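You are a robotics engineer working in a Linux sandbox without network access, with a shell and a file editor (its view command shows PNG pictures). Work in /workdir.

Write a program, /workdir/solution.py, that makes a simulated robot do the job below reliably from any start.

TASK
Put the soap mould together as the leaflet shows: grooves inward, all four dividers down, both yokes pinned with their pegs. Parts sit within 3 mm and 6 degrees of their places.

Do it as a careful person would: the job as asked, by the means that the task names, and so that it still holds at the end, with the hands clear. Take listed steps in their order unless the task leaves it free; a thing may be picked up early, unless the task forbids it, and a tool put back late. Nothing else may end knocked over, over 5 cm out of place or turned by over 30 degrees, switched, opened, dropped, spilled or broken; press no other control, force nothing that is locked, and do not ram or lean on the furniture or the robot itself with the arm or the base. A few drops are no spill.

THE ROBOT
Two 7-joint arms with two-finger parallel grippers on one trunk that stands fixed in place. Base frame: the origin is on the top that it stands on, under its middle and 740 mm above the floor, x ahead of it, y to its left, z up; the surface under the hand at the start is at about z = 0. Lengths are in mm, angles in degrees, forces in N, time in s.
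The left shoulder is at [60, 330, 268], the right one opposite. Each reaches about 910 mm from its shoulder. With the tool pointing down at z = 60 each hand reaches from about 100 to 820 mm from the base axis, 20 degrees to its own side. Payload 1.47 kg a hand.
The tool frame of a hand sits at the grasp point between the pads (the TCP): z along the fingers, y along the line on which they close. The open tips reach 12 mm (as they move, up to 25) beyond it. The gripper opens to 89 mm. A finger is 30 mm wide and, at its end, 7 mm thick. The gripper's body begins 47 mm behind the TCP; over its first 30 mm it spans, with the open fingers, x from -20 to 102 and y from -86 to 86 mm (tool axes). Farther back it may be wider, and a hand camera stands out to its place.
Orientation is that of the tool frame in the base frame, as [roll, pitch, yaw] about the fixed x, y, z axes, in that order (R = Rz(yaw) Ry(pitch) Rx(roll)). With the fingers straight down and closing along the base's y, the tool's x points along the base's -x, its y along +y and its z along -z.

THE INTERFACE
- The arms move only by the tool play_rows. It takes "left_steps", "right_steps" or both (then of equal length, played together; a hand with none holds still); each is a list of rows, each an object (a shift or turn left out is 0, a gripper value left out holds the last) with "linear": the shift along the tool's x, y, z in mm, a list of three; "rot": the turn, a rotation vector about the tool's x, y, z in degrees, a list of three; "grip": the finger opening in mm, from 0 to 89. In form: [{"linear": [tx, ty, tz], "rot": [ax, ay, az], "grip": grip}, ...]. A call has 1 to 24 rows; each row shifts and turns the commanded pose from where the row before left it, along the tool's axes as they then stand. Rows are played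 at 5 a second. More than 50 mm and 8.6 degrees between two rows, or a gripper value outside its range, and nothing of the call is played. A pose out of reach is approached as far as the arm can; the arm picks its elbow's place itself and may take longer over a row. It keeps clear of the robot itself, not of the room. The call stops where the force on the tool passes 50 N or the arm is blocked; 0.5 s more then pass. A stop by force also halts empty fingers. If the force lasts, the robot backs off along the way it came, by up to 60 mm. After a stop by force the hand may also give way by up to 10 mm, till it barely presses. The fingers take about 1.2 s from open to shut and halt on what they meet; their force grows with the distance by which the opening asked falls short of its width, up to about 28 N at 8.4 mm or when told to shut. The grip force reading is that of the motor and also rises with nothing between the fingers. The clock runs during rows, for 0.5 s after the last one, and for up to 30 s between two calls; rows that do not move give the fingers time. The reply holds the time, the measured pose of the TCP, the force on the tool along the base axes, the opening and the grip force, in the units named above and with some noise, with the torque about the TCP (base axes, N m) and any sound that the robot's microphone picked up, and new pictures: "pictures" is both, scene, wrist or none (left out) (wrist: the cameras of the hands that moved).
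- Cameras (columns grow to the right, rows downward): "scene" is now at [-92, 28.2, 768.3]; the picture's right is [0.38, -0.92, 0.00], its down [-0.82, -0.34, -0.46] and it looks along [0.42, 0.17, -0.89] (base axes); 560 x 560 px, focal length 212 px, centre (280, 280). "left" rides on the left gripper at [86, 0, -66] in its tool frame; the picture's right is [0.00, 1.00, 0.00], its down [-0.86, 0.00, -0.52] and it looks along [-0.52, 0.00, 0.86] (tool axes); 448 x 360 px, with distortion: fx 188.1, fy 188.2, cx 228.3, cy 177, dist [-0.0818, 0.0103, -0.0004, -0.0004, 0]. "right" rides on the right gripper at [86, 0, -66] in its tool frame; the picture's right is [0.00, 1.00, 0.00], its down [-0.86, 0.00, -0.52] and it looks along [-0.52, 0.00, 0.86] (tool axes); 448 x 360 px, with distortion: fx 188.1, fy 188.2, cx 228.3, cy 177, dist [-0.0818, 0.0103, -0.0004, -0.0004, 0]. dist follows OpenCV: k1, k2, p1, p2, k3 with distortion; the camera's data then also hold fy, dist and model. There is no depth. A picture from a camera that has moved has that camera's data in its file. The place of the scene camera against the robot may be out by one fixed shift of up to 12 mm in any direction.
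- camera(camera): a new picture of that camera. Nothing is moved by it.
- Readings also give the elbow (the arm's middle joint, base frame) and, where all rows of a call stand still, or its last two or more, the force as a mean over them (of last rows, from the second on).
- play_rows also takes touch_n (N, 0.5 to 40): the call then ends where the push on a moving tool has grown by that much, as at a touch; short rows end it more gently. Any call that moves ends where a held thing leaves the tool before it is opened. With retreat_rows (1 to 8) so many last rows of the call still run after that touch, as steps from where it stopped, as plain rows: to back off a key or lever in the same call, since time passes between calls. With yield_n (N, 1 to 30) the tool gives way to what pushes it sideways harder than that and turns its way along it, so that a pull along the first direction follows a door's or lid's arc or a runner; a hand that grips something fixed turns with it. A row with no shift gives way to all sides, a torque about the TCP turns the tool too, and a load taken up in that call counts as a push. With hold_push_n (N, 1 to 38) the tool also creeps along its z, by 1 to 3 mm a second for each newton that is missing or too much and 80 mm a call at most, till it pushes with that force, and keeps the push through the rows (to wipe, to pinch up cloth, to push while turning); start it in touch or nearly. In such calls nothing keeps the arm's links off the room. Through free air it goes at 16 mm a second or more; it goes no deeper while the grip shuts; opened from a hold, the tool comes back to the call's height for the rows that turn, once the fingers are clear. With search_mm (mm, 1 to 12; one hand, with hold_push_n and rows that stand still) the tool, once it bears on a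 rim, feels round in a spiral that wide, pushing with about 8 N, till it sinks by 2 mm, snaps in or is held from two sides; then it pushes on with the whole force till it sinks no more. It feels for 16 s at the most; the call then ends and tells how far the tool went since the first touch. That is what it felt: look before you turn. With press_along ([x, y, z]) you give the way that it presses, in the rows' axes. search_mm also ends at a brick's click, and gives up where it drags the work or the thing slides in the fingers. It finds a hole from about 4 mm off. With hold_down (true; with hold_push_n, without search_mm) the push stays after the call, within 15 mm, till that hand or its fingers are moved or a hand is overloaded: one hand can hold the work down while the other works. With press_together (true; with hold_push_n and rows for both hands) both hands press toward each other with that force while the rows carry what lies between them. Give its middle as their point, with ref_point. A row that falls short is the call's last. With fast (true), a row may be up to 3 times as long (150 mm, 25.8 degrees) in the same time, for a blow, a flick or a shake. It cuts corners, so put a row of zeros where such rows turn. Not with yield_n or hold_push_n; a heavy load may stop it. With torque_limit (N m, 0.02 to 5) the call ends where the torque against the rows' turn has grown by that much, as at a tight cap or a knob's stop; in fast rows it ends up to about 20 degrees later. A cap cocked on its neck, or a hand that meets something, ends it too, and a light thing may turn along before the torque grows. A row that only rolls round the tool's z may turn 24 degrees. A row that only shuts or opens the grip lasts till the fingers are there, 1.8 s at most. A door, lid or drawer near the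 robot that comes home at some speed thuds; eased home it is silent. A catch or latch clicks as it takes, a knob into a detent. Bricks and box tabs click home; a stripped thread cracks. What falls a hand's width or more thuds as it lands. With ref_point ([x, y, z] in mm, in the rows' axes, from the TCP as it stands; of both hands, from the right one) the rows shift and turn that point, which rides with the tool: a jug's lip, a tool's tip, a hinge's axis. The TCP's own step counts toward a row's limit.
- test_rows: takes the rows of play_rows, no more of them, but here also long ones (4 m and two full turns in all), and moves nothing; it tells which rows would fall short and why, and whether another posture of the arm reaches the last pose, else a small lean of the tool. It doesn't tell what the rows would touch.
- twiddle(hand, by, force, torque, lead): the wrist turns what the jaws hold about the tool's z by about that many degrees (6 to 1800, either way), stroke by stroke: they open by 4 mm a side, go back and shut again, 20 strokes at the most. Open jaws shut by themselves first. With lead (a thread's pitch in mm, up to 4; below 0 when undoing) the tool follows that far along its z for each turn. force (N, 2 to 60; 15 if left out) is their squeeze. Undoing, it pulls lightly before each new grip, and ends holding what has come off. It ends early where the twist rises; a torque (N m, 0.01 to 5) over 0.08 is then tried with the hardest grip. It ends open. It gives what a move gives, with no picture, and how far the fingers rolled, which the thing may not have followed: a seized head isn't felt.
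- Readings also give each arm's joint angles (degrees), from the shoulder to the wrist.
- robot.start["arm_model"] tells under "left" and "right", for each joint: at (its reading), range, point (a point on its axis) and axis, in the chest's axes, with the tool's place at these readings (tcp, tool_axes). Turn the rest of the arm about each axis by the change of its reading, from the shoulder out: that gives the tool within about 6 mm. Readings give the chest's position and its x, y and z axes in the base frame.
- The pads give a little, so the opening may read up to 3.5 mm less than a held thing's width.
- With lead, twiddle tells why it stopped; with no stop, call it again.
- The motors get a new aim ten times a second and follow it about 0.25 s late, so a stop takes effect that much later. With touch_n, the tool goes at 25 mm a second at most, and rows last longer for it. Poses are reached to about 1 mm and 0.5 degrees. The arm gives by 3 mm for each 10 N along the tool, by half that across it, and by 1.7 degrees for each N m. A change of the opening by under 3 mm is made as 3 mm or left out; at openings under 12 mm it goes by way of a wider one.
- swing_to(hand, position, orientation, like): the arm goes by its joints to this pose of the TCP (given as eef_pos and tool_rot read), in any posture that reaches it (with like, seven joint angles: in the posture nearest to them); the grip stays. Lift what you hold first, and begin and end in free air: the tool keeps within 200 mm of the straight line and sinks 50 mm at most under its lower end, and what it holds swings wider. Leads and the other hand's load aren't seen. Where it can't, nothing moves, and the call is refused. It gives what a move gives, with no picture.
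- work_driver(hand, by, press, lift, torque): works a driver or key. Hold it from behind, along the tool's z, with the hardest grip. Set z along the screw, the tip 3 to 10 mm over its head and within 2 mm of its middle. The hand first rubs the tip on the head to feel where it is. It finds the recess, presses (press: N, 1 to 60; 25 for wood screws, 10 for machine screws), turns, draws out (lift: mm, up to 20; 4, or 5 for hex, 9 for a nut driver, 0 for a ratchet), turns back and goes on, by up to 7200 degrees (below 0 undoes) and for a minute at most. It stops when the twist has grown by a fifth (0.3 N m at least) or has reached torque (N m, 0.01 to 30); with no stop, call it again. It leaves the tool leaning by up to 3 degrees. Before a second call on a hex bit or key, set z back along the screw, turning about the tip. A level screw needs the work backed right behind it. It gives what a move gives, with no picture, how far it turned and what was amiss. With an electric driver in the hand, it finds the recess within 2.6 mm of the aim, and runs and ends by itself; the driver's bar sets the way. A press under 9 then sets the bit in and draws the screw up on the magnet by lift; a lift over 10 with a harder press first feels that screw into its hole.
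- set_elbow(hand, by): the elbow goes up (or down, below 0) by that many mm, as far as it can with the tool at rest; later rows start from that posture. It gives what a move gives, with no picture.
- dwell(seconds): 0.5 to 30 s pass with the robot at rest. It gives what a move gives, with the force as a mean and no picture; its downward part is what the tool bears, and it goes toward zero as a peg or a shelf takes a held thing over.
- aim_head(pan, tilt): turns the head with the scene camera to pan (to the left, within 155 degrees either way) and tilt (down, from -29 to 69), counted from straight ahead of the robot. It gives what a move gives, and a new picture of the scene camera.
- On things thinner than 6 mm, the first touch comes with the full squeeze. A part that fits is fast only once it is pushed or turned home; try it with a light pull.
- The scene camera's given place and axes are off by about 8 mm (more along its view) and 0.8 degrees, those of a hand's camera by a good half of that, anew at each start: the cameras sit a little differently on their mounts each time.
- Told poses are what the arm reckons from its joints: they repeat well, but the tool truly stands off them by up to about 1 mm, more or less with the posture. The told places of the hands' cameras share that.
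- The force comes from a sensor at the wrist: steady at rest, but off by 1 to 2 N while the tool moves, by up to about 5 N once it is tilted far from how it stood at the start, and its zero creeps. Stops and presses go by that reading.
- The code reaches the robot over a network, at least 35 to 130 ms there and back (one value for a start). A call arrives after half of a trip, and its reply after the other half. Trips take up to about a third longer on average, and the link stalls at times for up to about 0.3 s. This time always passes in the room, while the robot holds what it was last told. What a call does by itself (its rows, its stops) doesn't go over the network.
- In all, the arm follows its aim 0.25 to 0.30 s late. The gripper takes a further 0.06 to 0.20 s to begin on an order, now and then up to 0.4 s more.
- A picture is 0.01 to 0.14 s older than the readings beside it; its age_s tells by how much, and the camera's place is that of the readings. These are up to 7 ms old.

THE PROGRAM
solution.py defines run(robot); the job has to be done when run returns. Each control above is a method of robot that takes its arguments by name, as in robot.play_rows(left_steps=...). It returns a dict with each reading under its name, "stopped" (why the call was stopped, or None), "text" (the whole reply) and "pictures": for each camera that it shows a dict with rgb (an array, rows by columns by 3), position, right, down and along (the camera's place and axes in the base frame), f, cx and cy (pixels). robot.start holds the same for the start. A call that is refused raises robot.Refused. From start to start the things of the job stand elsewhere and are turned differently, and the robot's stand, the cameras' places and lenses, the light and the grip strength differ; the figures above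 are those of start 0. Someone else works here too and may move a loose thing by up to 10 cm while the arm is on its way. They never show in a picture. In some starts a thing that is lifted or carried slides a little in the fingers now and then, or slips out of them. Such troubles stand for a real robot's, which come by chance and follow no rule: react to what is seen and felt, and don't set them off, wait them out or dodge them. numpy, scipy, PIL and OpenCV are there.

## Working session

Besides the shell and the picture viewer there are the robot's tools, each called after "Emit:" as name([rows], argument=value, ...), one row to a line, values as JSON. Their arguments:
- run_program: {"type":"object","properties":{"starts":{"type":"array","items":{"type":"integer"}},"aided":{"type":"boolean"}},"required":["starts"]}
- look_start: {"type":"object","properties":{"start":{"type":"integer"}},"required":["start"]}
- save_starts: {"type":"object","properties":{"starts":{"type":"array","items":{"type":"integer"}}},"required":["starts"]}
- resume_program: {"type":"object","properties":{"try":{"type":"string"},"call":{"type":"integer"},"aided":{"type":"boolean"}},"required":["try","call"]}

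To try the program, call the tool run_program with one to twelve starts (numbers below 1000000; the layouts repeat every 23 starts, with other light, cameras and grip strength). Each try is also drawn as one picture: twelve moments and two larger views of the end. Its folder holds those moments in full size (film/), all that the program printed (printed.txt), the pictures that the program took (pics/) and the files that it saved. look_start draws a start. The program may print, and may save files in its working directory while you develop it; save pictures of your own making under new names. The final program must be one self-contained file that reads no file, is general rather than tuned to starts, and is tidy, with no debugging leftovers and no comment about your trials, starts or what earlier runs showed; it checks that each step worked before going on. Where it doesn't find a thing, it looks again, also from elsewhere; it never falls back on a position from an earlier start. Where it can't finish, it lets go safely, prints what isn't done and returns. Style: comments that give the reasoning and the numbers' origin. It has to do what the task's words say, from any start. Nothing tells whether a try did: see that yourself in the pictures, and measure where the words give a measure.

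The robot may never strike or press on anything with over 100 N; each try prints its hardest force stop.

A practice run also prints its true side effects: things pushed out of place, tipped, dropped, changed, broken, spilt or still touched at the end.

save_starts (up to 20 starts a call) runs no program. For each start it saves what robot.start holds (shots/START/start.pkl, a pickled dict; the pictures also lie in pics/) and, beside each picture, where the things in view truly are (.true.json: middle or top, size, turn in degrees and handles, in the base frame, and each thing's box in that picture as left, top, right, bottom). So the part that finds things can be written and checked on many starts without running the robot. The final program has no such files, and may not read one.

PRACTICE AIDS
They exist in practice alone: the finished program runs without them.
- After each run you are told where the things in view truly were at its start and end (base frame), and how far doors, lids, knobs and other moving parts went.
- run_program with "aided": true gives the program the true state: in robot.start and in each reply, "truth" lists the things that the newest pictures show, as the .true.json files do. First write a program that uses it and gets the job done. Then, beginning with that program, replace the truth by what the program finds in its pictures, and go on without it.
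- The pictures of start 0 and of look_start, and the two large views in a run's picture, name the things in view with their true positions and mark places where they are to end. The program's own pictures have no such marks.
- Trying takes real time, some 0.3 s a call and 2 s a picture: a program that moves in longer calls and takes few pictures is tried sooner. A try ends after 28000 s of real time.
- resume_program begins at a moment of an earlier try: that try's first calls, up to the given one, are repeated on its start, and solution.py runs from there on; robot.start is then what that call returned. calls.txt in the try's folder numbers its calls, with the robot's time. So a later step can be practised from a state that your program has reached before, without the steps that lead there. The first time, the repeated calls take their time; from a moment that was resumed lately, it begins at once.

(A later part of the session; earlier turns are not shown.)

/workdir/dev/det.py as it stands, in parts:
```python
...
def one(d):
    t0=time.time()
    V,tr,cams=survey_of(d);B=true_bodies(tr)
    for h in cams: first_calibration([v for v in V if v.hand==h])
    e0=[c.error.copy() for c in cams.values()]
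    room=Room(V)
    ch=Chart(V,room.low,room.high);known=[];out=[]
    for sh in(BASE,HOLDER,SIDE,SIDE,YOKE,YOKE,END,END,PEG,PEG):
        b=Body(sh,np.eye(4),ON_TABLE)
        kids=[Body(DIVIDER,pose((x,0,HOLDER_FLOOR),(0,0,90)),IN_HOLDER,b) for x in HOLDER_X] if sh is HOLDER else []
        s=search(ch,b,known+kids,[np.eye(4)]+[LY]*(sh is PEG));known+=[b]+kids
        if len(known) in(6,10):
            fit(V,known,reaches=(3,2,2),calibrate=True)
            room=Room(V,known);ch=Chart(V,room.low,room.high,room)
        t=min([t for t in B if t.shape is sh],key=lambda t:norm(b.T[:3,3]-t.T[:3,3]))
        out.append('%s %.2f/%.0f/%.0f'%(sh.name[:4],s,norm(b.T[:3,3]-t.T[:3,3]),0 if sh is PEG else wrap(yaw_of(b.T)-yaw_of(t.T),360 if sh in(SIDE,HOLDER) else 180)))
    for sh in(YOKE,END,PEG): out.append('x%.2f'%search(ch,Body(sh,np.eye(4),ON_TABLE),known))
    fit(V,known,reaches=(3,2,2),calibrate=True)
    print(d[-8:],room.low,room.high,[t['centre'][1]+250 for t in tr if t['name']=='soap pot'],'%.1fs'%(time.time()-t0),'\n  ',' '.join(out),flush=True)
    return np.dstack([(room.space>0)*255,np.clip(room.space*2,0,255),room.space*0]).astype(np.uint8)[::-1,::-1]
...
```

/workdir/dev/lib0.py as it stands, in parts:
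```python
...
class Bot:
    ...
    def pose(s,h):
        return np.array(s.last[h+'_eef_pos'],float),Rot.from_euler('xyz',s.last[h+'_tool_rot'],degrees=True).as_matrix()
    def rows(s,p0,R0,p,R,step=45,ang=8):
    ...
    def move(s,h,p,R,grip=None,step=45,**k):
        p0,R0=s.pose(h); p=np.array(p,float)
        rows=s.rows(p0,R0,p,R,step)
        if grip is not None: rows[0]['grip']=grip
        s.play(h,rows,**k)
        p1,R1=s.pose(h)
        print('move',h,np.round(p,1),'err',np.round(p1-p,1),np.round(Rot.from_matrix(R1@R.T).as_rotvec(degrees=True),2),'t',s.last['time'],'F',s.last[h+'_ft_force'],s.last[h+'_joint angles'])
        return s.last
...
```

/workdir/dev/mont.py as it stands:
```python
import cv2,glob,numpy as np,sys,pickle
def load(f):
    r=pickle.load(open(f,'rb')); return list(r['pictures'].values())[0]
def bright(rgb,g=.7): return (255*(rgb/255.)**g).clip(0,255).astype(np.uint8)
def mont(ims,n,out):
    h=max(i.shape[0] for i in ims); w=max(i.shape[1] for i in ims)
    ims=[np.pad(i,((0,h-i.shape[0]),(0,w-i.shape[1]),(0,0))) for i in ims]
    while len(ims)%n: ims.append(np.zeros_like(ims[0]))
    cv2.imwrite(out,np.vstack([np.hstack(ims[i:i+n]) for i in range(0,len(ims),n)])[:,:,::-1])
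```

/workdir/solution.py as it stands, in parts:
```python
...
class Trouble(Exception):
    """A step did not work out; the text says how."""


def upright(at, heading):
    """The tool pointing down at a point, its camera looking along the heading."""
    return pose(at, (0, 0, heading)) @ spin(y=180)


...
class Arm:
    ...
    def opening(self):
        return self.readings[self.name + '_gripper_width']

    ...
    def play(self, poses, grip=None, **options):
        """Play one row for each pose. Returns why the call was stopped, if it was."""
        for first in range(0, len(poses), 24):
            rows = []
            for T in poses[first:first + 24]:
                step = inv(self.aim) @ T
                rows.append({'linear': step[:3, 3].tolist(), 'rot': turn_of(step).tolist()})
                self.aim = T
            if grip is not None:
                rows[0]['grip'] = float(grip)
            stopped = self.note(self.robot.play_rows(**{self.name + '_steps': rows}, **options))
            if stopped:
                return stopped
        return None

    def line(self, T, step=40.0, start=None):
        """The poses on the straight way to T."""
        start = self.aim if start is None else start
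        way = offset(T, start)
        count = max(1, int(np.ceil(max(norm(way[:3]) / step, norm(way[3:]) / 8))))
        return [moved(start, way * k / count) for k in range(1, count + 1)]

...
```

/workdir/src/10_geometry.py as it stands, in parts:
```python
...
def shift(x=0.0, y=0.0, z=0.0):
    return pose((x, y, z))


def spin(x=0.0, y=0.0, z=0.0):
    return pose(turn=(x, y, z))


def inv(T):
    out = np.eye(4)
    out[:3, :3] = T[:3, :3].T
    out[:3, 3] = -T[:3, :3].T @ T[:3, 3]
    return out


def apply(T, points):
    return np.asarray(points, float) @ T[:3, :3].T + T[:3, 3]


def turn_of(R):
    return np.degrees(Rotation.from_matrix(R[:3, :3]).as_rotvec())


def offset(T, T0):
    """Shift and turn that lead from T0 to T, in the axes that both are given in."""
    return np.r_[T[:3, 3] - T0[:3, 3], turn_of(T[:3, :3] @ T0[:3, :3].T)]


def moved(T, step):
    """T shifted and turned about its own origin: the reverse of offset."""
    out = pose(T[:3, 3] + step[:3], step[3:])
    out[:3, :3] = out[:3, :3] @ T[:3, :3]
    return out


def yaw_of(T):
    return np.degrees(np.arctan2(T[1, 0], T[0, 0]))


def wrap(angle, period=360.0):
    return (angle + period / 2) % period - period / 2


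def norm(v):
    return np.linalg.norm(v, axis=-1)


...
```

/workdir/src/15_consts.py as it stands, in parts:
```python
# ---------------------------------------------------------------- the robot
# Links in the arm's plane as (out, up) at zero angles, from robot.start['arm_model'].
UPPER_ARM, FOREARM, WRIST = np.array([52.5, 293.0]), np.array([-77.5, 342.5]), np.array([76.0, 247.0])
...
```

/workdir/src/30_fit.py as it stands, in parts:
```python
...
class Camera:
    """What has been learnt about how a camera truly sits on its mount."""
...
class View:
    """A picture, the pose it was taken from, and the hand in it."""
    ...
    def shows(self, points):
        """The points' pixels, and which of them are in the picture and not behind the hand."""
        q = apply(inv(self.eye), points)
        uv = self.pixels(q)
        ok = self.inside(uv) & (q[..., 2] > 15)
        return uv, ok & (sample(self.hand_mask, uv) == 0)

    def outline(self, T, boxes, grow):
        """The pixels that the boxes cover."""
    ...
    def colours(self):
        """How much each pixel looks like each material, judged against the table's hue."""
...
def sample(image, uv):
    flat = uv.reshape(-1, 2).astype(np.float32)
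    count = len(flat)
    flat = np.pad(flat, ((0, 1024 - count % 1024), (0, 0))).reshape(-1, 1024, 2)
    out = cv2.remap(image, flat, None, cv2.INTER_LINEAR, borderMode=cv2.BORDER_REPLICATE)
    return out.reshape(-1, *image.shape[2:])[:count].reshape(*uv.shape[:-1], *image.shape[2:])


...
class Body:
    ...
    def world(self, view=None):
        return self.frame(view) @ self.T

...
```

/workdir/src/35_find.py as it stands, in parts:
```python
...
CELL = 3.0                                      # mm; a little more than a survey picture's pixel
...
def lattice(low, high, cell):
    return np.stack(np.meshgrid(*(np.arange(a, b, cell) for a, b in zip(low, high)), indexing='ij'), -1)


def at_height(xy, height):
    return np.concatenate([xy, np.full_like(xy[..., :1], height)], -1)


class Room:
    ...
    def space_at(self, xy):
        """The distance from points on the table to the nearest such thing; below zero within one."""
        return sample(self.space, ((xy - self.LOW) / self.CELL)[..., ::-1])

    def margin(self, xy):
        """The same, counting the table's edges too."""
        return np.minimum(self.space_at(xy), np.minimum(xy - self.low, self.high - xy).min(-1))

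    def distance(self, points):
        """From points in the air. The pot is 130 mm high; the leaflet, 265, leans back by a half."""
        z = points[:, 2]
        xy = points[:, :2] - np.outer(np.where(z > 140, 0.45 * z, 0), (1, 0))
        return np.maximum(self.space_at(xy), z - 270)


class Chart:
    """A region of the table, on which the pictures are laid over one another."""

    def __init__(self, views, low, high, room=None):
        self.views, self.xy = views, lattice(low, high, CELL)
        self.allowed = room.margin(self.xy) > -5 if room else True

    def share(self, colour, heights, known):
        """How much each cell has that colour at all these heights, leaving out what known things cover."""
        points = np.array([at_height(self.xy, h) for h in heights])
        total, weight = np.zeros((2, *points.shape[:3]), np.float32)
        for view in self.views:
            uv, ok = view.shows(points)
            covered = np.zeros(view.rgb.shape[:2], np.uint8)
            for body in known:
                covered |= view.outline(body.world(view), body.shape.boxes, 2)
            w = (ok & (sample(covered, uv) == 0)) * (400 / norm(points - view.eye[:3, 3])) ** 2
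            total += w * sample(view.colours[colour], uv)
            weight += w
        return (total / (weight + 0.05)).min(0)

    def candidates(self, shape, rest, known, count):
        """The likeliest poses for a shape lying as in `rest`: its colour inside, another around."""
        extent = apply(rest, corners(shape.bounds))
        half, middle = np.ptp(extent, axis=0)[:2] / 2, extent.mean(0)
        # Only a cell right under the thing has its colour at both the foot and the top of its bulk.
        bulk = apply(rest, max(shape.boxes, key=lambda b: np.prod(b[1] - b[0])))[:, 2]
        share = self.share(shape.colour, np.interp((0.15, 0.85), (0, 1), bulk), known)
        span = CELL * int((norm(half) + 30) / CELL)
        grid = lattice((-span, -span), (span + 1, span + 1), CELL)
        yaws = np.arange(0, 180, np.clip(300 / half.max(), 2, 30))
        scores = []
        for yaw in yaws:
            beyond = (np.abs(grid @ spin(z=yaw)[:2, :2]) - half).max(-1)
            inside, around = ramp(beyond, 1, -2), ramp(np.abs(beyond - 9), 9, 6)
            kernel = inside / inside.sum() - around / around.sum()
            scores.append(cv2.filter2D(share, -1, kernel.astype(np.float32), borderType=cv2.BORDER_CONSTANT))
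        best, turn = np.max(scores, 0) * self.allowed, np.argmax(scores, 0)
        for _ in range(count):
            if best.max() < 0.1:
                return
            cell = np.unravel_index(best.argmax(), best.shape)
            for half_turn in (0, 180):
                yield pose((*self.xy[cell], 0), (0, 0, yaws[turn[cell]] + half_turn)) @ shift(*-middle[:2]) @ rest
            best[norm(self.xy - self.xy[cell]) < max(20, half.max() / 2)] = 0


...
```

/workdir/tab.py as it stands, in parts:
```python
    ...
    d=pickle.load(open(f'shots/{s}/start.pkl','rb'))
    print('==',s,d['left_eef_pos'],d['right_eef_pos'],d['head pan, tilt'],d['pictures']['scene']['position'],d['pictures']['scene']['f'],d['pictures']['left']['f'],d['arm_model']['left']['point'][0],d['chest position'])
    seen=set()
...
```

View /workdir/dev/a.png

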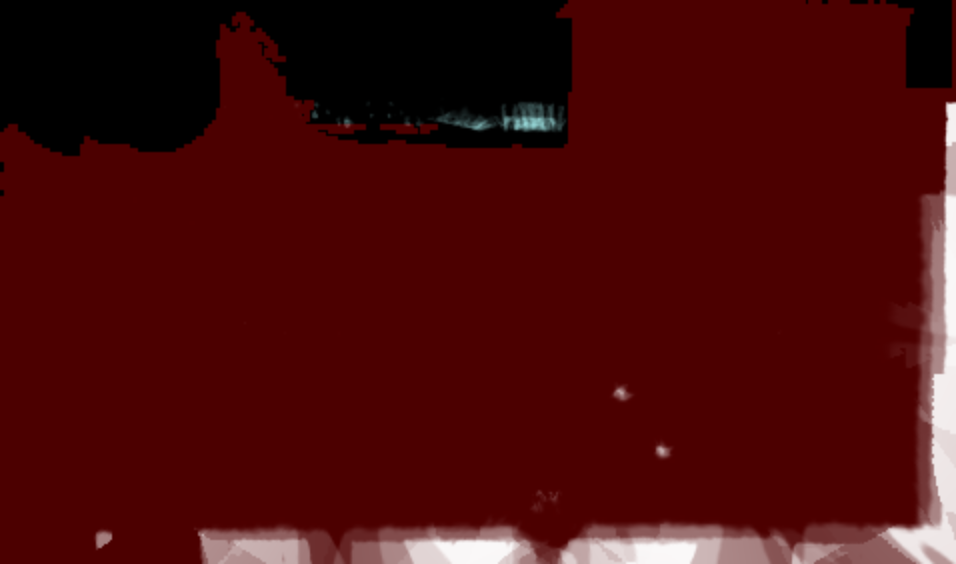

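```bash
cd /workdir; python - <<'E'
p='src/35_find.py'; s=open(p).read()
a=s.index("class Chart"); b=s.index("    def candidates")
s=s[:a]+'''class Chart:
    """The table, or a square of it, on which the pictures are laid over one another."""

    def __init__(self, views, room, middle=(0, 0), half=np.inf):
        self.views, self.room = views, room
        self.xy = lattice(np.maximum(room.low, np.subtract(middle, half)),
                          np.minimum(room.high, np.add(middle, half)), CELL)
        self.allowed = room.space_at(self.xy) > -5

    def share(self, colour, heights, known):
        """How much each cell has that colour at all these heights, leaving out what known things cover."""
        points = np.array([at_height(self.xy, h) for h in heights])
        total, weight = np.zeros((2, *points.shape[:3]), np.float32)
        for view in self.views:
            uv, ok = view.shows(points)
            covered = np.zeros(view.rgb.shape[:2], np.uint8)
            for body in known:
                covered |= view.outline(body.world(view), body.shape.boxes, 2)
            # The floor is red too, so rays that pass the table's edge tell nothing.
            eye = view.eye[:3, 3]
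            ends = (eye + (points - eye) * eye[2] / (eye[2] - points[..., 2:]))[..., :2]
            ok &= ((ends > self.room.low + 12) & (ends < self.room.high - 12)).all(-1)
            w = (ok & (sample(covered, uv) == 0)) * (400 / norm(points - eye)) ** 2
            total += w * sample(view.colours[colour], uv)
            weight += w
        return (total / (weight + 0.05)).min(0)

'''+s[b:]
a=s.index("    def margin"); b=s.index("    def distance")
s=s[:a]+s[b:]
open(p,'w').write(s)
E
cat > src/40_arm.py <<'E'


# ---------------------------------------------------------------- the arms
class Trouble(Exception):
    """A step did not work out; the text says how."""


def upright(at, heading):
    """The tool pointing down at a point, its camera looking along the heading."""
    return pose(at, (0, 0, heading)) @ spin(y=180)


class Arm:
    def __init__(self, robot, name, readings):
        self.robot, self.name, self.readings = robot, name, readings
        self.side = 1 if name == 'left' else -1
        model = readings['arm_model'][name]
        self.points = np.array(model['point']) + readings['chest position']
        self.axes, self.zero, self.limits = (np.array(model[k]) for k in ('axis', 'at', 'range'))
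        self.tool = pose(np.add(model['tcp'], readings['chest position']),
                         turn_of(np.transpose(model['tool_axes'])))
        self.shoulder = self.points[1]
        self.camera = Camera()
        self.aim = self.pose                    # rows add up from the commanded pose
        self.load = None                        # the body in the fingers

    @property
    def pose(self):
        T = pose(self.readings[self.name + '_eef_pos'])
        T[:3, :3] = Rotation.from_euler('xyz', self.readings[self.name + '_tool_rot'], True).as_matrix()
        return T

    @property
    def force(self):
        return np.array(self.readings[self.name + '_ft_force'])

    @property
    def opening(self):
        return self.readings[self.name + '_gripper_width']

    @property
    def joints(self):
        return np.array(self.readings[self.name + '_joint angles'])

    def chain(self, joints):
        """The tool's pose, and the joints' points and axes, at these joint angles."""
        T, points, axes = np.eye(4), [], []
        for point, axis, change in zip(self.points, self.axes, joints - self.zero):
            points.append(apply(T, point))
            axes.append(T[:3, :3] @ axis)
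            link = pose(turn=axis * change)
            link[:3, 3] = point - link[:3, :3] @ point
            T = T @ link
        return T @ self.tool, np.array(points), np.array(axes)

    def posture(self, T):
        """Joint angles for a pose with the elbow straight up; None if it is out of reach."""
        # Start from the triangle of upper arm and forearm, as if the tool pointed straight down.
        x, y, z = apply(T, (0, 0, -WRIST[1])) - self.shoulder
        azimuth = np.degrees(np.arctan2(y, x))
        wrist = np.array([np.hypot(x, y) - WRIST[0], z])
        a, b = norm(UPPER_ARM), norm(FOREARM)
        d = np.clip(norm(wrist), 100, a + b - 10)
        lean = lambda v: np.degrees(np.arctan2(*v))
        opposite = lambda p, q, r: np.degrees(np.arccos((p * p + q * q - r * r) / (2 * p * q)))
        j2 = lean(wrist) - opposite(a, d, b) - lean(UPPER_ARM)
        j4 = 180 - opposite(a, b, d) + lean(UPPER_ARM) - lean(FOREARM)
        j7 = self.side * wrap(yaw_of(T) - azimuth)
        joints = np.array([-self.side * azimuth, j2, 0, j4, 0, 180 - j2 - j4, j7])
        # Newton's method does the rest; a degree counts as much as 5 mm.
        scale = np.repeat((1, 5), 3)
        for _ in range(15):
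            here, points, axes = self.chain(joints)
            error = offset(T, here) * scale
            if norm(error) < 0.5:
                joints = wrap(joints)
                room = np.minimum(joints - self.limits[:, 0], self.limits[:, 1] - joints)
                # The fourth joint is straight at 25 degrees, where the reach ends.
                return joints if room.min() > 3 and joints[3] > 38 else None
            J = (np.c_[np.radians(np.cross(axes, here[:3, 3] - points)), axes] * scale).T
            J[:, 2] = 0
            step = J.T @ np.linalg.solve(J @ J.T + 0.01 * np.eye(6), error)
            joints = joints + step * min(1, 30 / np.abs(step).max())
        return None

    def raised(self, T, height, radii=(0, np.inf)):
        """The pose lifted to at least that height, and drawn to within these radii of the shoulder."""
        out, way = T.copy(), T[:2, 3] - self.shoulder[:2]
        out[:3, 3] = *(self.shoulder[:2] + way / norm(way) * np.clip(norm(way), *radii)), max(T[2, 3], height)
        return out

    def note(self, reply):
        self.readings.update(reply)
        if reply['stopped']:
            self.aim = self.pose
        return reply['stopped']

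    def swing(self, joints):
        """Go to a posture by the joints, which also undoes any drift of the elbow."""
        T = self.chain(joints)[0]
        angles = Rotation.from_matrix(T[:3, :3]).as_euler('xyz', True)
        reply = self.robot.swing_to(hand=self.name, position=T[:3, 3].tolist(),
                                    orientation=angles.tolist(), like=joints.tolist())
        self.aim = T
        return self.note(reply)

    def play(self, poses, grip=None, **options):
        """Play one row for each pose. Returns why the call was stopped, if it was."""
        for first in range(0, len(poses), 24):
            rows = []
            for T in poses[first:first + 24]:
                step = inv(self.aim) @ T
                rows.append({'linear': step[:3, 3].tolist(), 'rot': turn_of(step).tolist()})
                self.aim = T
            if grip is not None:
                rows[0]['grip'] = float(grip)
            stopped = self.note(self.robot.play_rows(**{self.name + '_steps': rows}, **options))
            if stopped:
                return stopped
        return None

    def line(self, T, step=30.0, start=None):
        """The poses on the straight way to T."""
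        start = self.aim if start is None else start
        way = offset(T, start)
        count = max(1, int(np.ceil(max(norm(way[:3]) / step, norm(way[3:]) / 6))))
        return [moved(start, way * k / count) for k in range(1, count + 1)]

    def move(self, T, step=30.0, **options):
        return self.play(self.line(T, step), **options)

    def lift(self, by, step=30.0, **options):
        return self.move(shift(z=by) @ self.aim, step, **options)

    def grip(self, opening):
        self.note(self.robot.play_rows(**{self.name + '_steps': [{'grip': float(opening)}]}))

    def look(self):
        picture = self.robot.camera(camera=self.name)['pictures'][self.name]
        return View(picture, self.camera, self.name, self.opening)
E
cd dev; sed -i 's/ch=Chart(V,room.low,room.high);/ch=Chart(V,room);/; s/Chart(V,room.low,room.high,room)/Chart(V,room)/' det.py
OMP_NUM_THREADS=1 python det.py | grep -A1 -E "start(5|7|9|20) "
cat > v1.py <<'E'
from env import *
s=pickle.load(open('../shots/0/start.pkl','rb'))
for h in('left','right'):
    a=Arm(None,h,s)
    for r in(150,170,200,300,500,650,690,710,725):
        for z in(60,):
            t=time.time();print(h,r,z,a.posture(upright((60+r,a.side*330,z),180)),a.posture(upright((60+r,a.side*330,z),180)@spin(x=40)),'%.0fms'%(1000*(time.time()-t)))
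E
python v1.py
```

```text
_start20 [ -80. -702.] [802. 720.] [740.0] 16.6s 
   moul 0.54/2/0 divi 0.51/1/-0 groo 0.79/2/-0 groo 0.74/2/0 yoke 0.88/2/-0 yoke 0.78/2/-0 end  0.86/1/0 end  0.86/2/0 peg 0.75/1/0 peg 0.57/294/0 x0.15 x0.00 x0.10
--
8_start5 [ -74. -414.] [ 790. 1020.] [] 17.7s 
   moul 0.60/1/-1 divi 0.67/0/0 groo 0.75/1/-1 groo 0.64/1/0 yoke 0.72/3/0 yoke 0.59/2/0 end  0.73/2/-0 end  0.70/2/-1 peg 0.63/1/0 peg 0.63/1/0 x0.10 x0.00 x0.06
8_start7 [ -74. -606.] [760. 828.] [840.0] 18.5s 
   moul 0.73/2/-0 divi 0.70/1/0 groo 0.76/1/0 groo 0.70/1/-0 yoke 0.89/1/1 yoke 0.85/1/0 end  0.81/1/-0 end  0.78/1/0 peg 0.61/1/0 peg 0.57/2/0 x0.15 x0.00 x0.06
--
8_start9 [ -74. -804.] [760. 624.] [640.0] 18.4s 
   moul 0.69/2/0 divi 0.78/1/-0 groo 0.73/2/-0 groo 0.24/40/-0 yoke 0.93/2/0 yoke 0.87/2/-0 end  0.85/2/-1 end  0.85/1/1 peg 0.81/1/0 peg 0.74/1/0 x0.10 x0.00 x0.17
left 150 60 None [ 41.56 -24.52   0.   175.72 -32.93  62.23  65.97] 2ms
left 170 60 None [ 37.55 -20.51   0.   172.92 -35.97  60.17  64.96] 1ms
left 200 60 None [ 32.64 -14.92   0.   168.42 -39.7   57.94  63.69] 1ms
left 300 60 [  0.   -12.8    0.   162.94   0.    29.86   0.  ] [ 22.61   0.95   0.   151.87 -46.16  55.35  59.16] 1ms
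left 500 60 [  0.    19.93   0.   121.33   0.    38.74   0.  ] [ 14.69  28.43   0.   112.47 -45.57  60.55  45.53] 1ms
left 650 60 [ 0.   45.85  0.   78.19  0.   55.96  0.  ] [ 12.43  54.52   0.    68.45 -41.16  72.5   30.8 ] 1ms
left 690 60 [ 0.   56.04  0.   60.08  0.   63.88  0.  ] [ 12.24  66.89   0.    46.63 -39.69  79.59  24.35] 1ms
left 710 60 [ 0.   63.54  0.   46.52  0.   69.94  0.  ] None 3ms
left 725 60 None None 6ms
right 150 60 None [-41.54 -24.52   0.   175.73  32.95  62.21 -65.96] 2ms
right 170 60 None [-37.53 -20.51   0.   172.92  35.99  60.16 -64.96] 1ms
right 200 60 None [-32.62 -14.92   0.   168.42  39.72  57.92 -63.68] 1ms
right 300 60 [  0.   -12.8    0.   162.94   0.    29.86   0.  ] [-22.59   0.94   0.   151.87  46.18  55.35 -59.16] 1ms
right 500 60 [  0.    19.93   0.   121.33   0.    38.74   0.  ] [-14.68  28.42   0.   112.47  45.57  60.55 -45.53] 2ms
right 650 60 [ 0.   45.85  0.   78.19  0.   55.96  0.  ] [-12.43  54.53   0.    68.43  41.16  72.5  -30.78] 1ms
right 690 60 [ 0.   56.04  0.   60.08  0.   63.88  0.  ] [-12.24  66.91   0.    46.58  39.69  79.61 -24.33] 1ms
right 710 60 [ 0.   63.54  0.   46.52  0.   69.94  0.  ] None 3ms
right 725 60 None None 6ms
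```

```bash
cd /workdir/dev; python -c "
import cv2,glob
from mont import *
fs=sorted(glob.glob('../runs/005_start1/film/*'));print(fs,cv2.imread(fs[0]).shape)
mont([cv2.imread(f)[:,:,::-1] for f in (fs[3],fs[5],fs[8],fs[10])],2,'a.png')"
```

```text
['../runs/005_start1/film/00_0s.png', '../runs/005_start1/film/01_5s.png', '../runs/005_start1/film/02_19s.png', '../runs/005_start1/film/03_24s.png', '../runs/005_start1/film/04_35s.png', '../runs/005_start1/film/05_42s.png', '../runs/005_start1/film/06_53s.png', '../runs/005_start1/film/07_60s.png', '../runs/005_start1/film/08_72s.png', '../runs/005_start1/film/09_79s.png', '../runs/005_start1/film/10_90s.png', '../runs/005_start1/film/11_95s.png'] (400, 640, 3)
```

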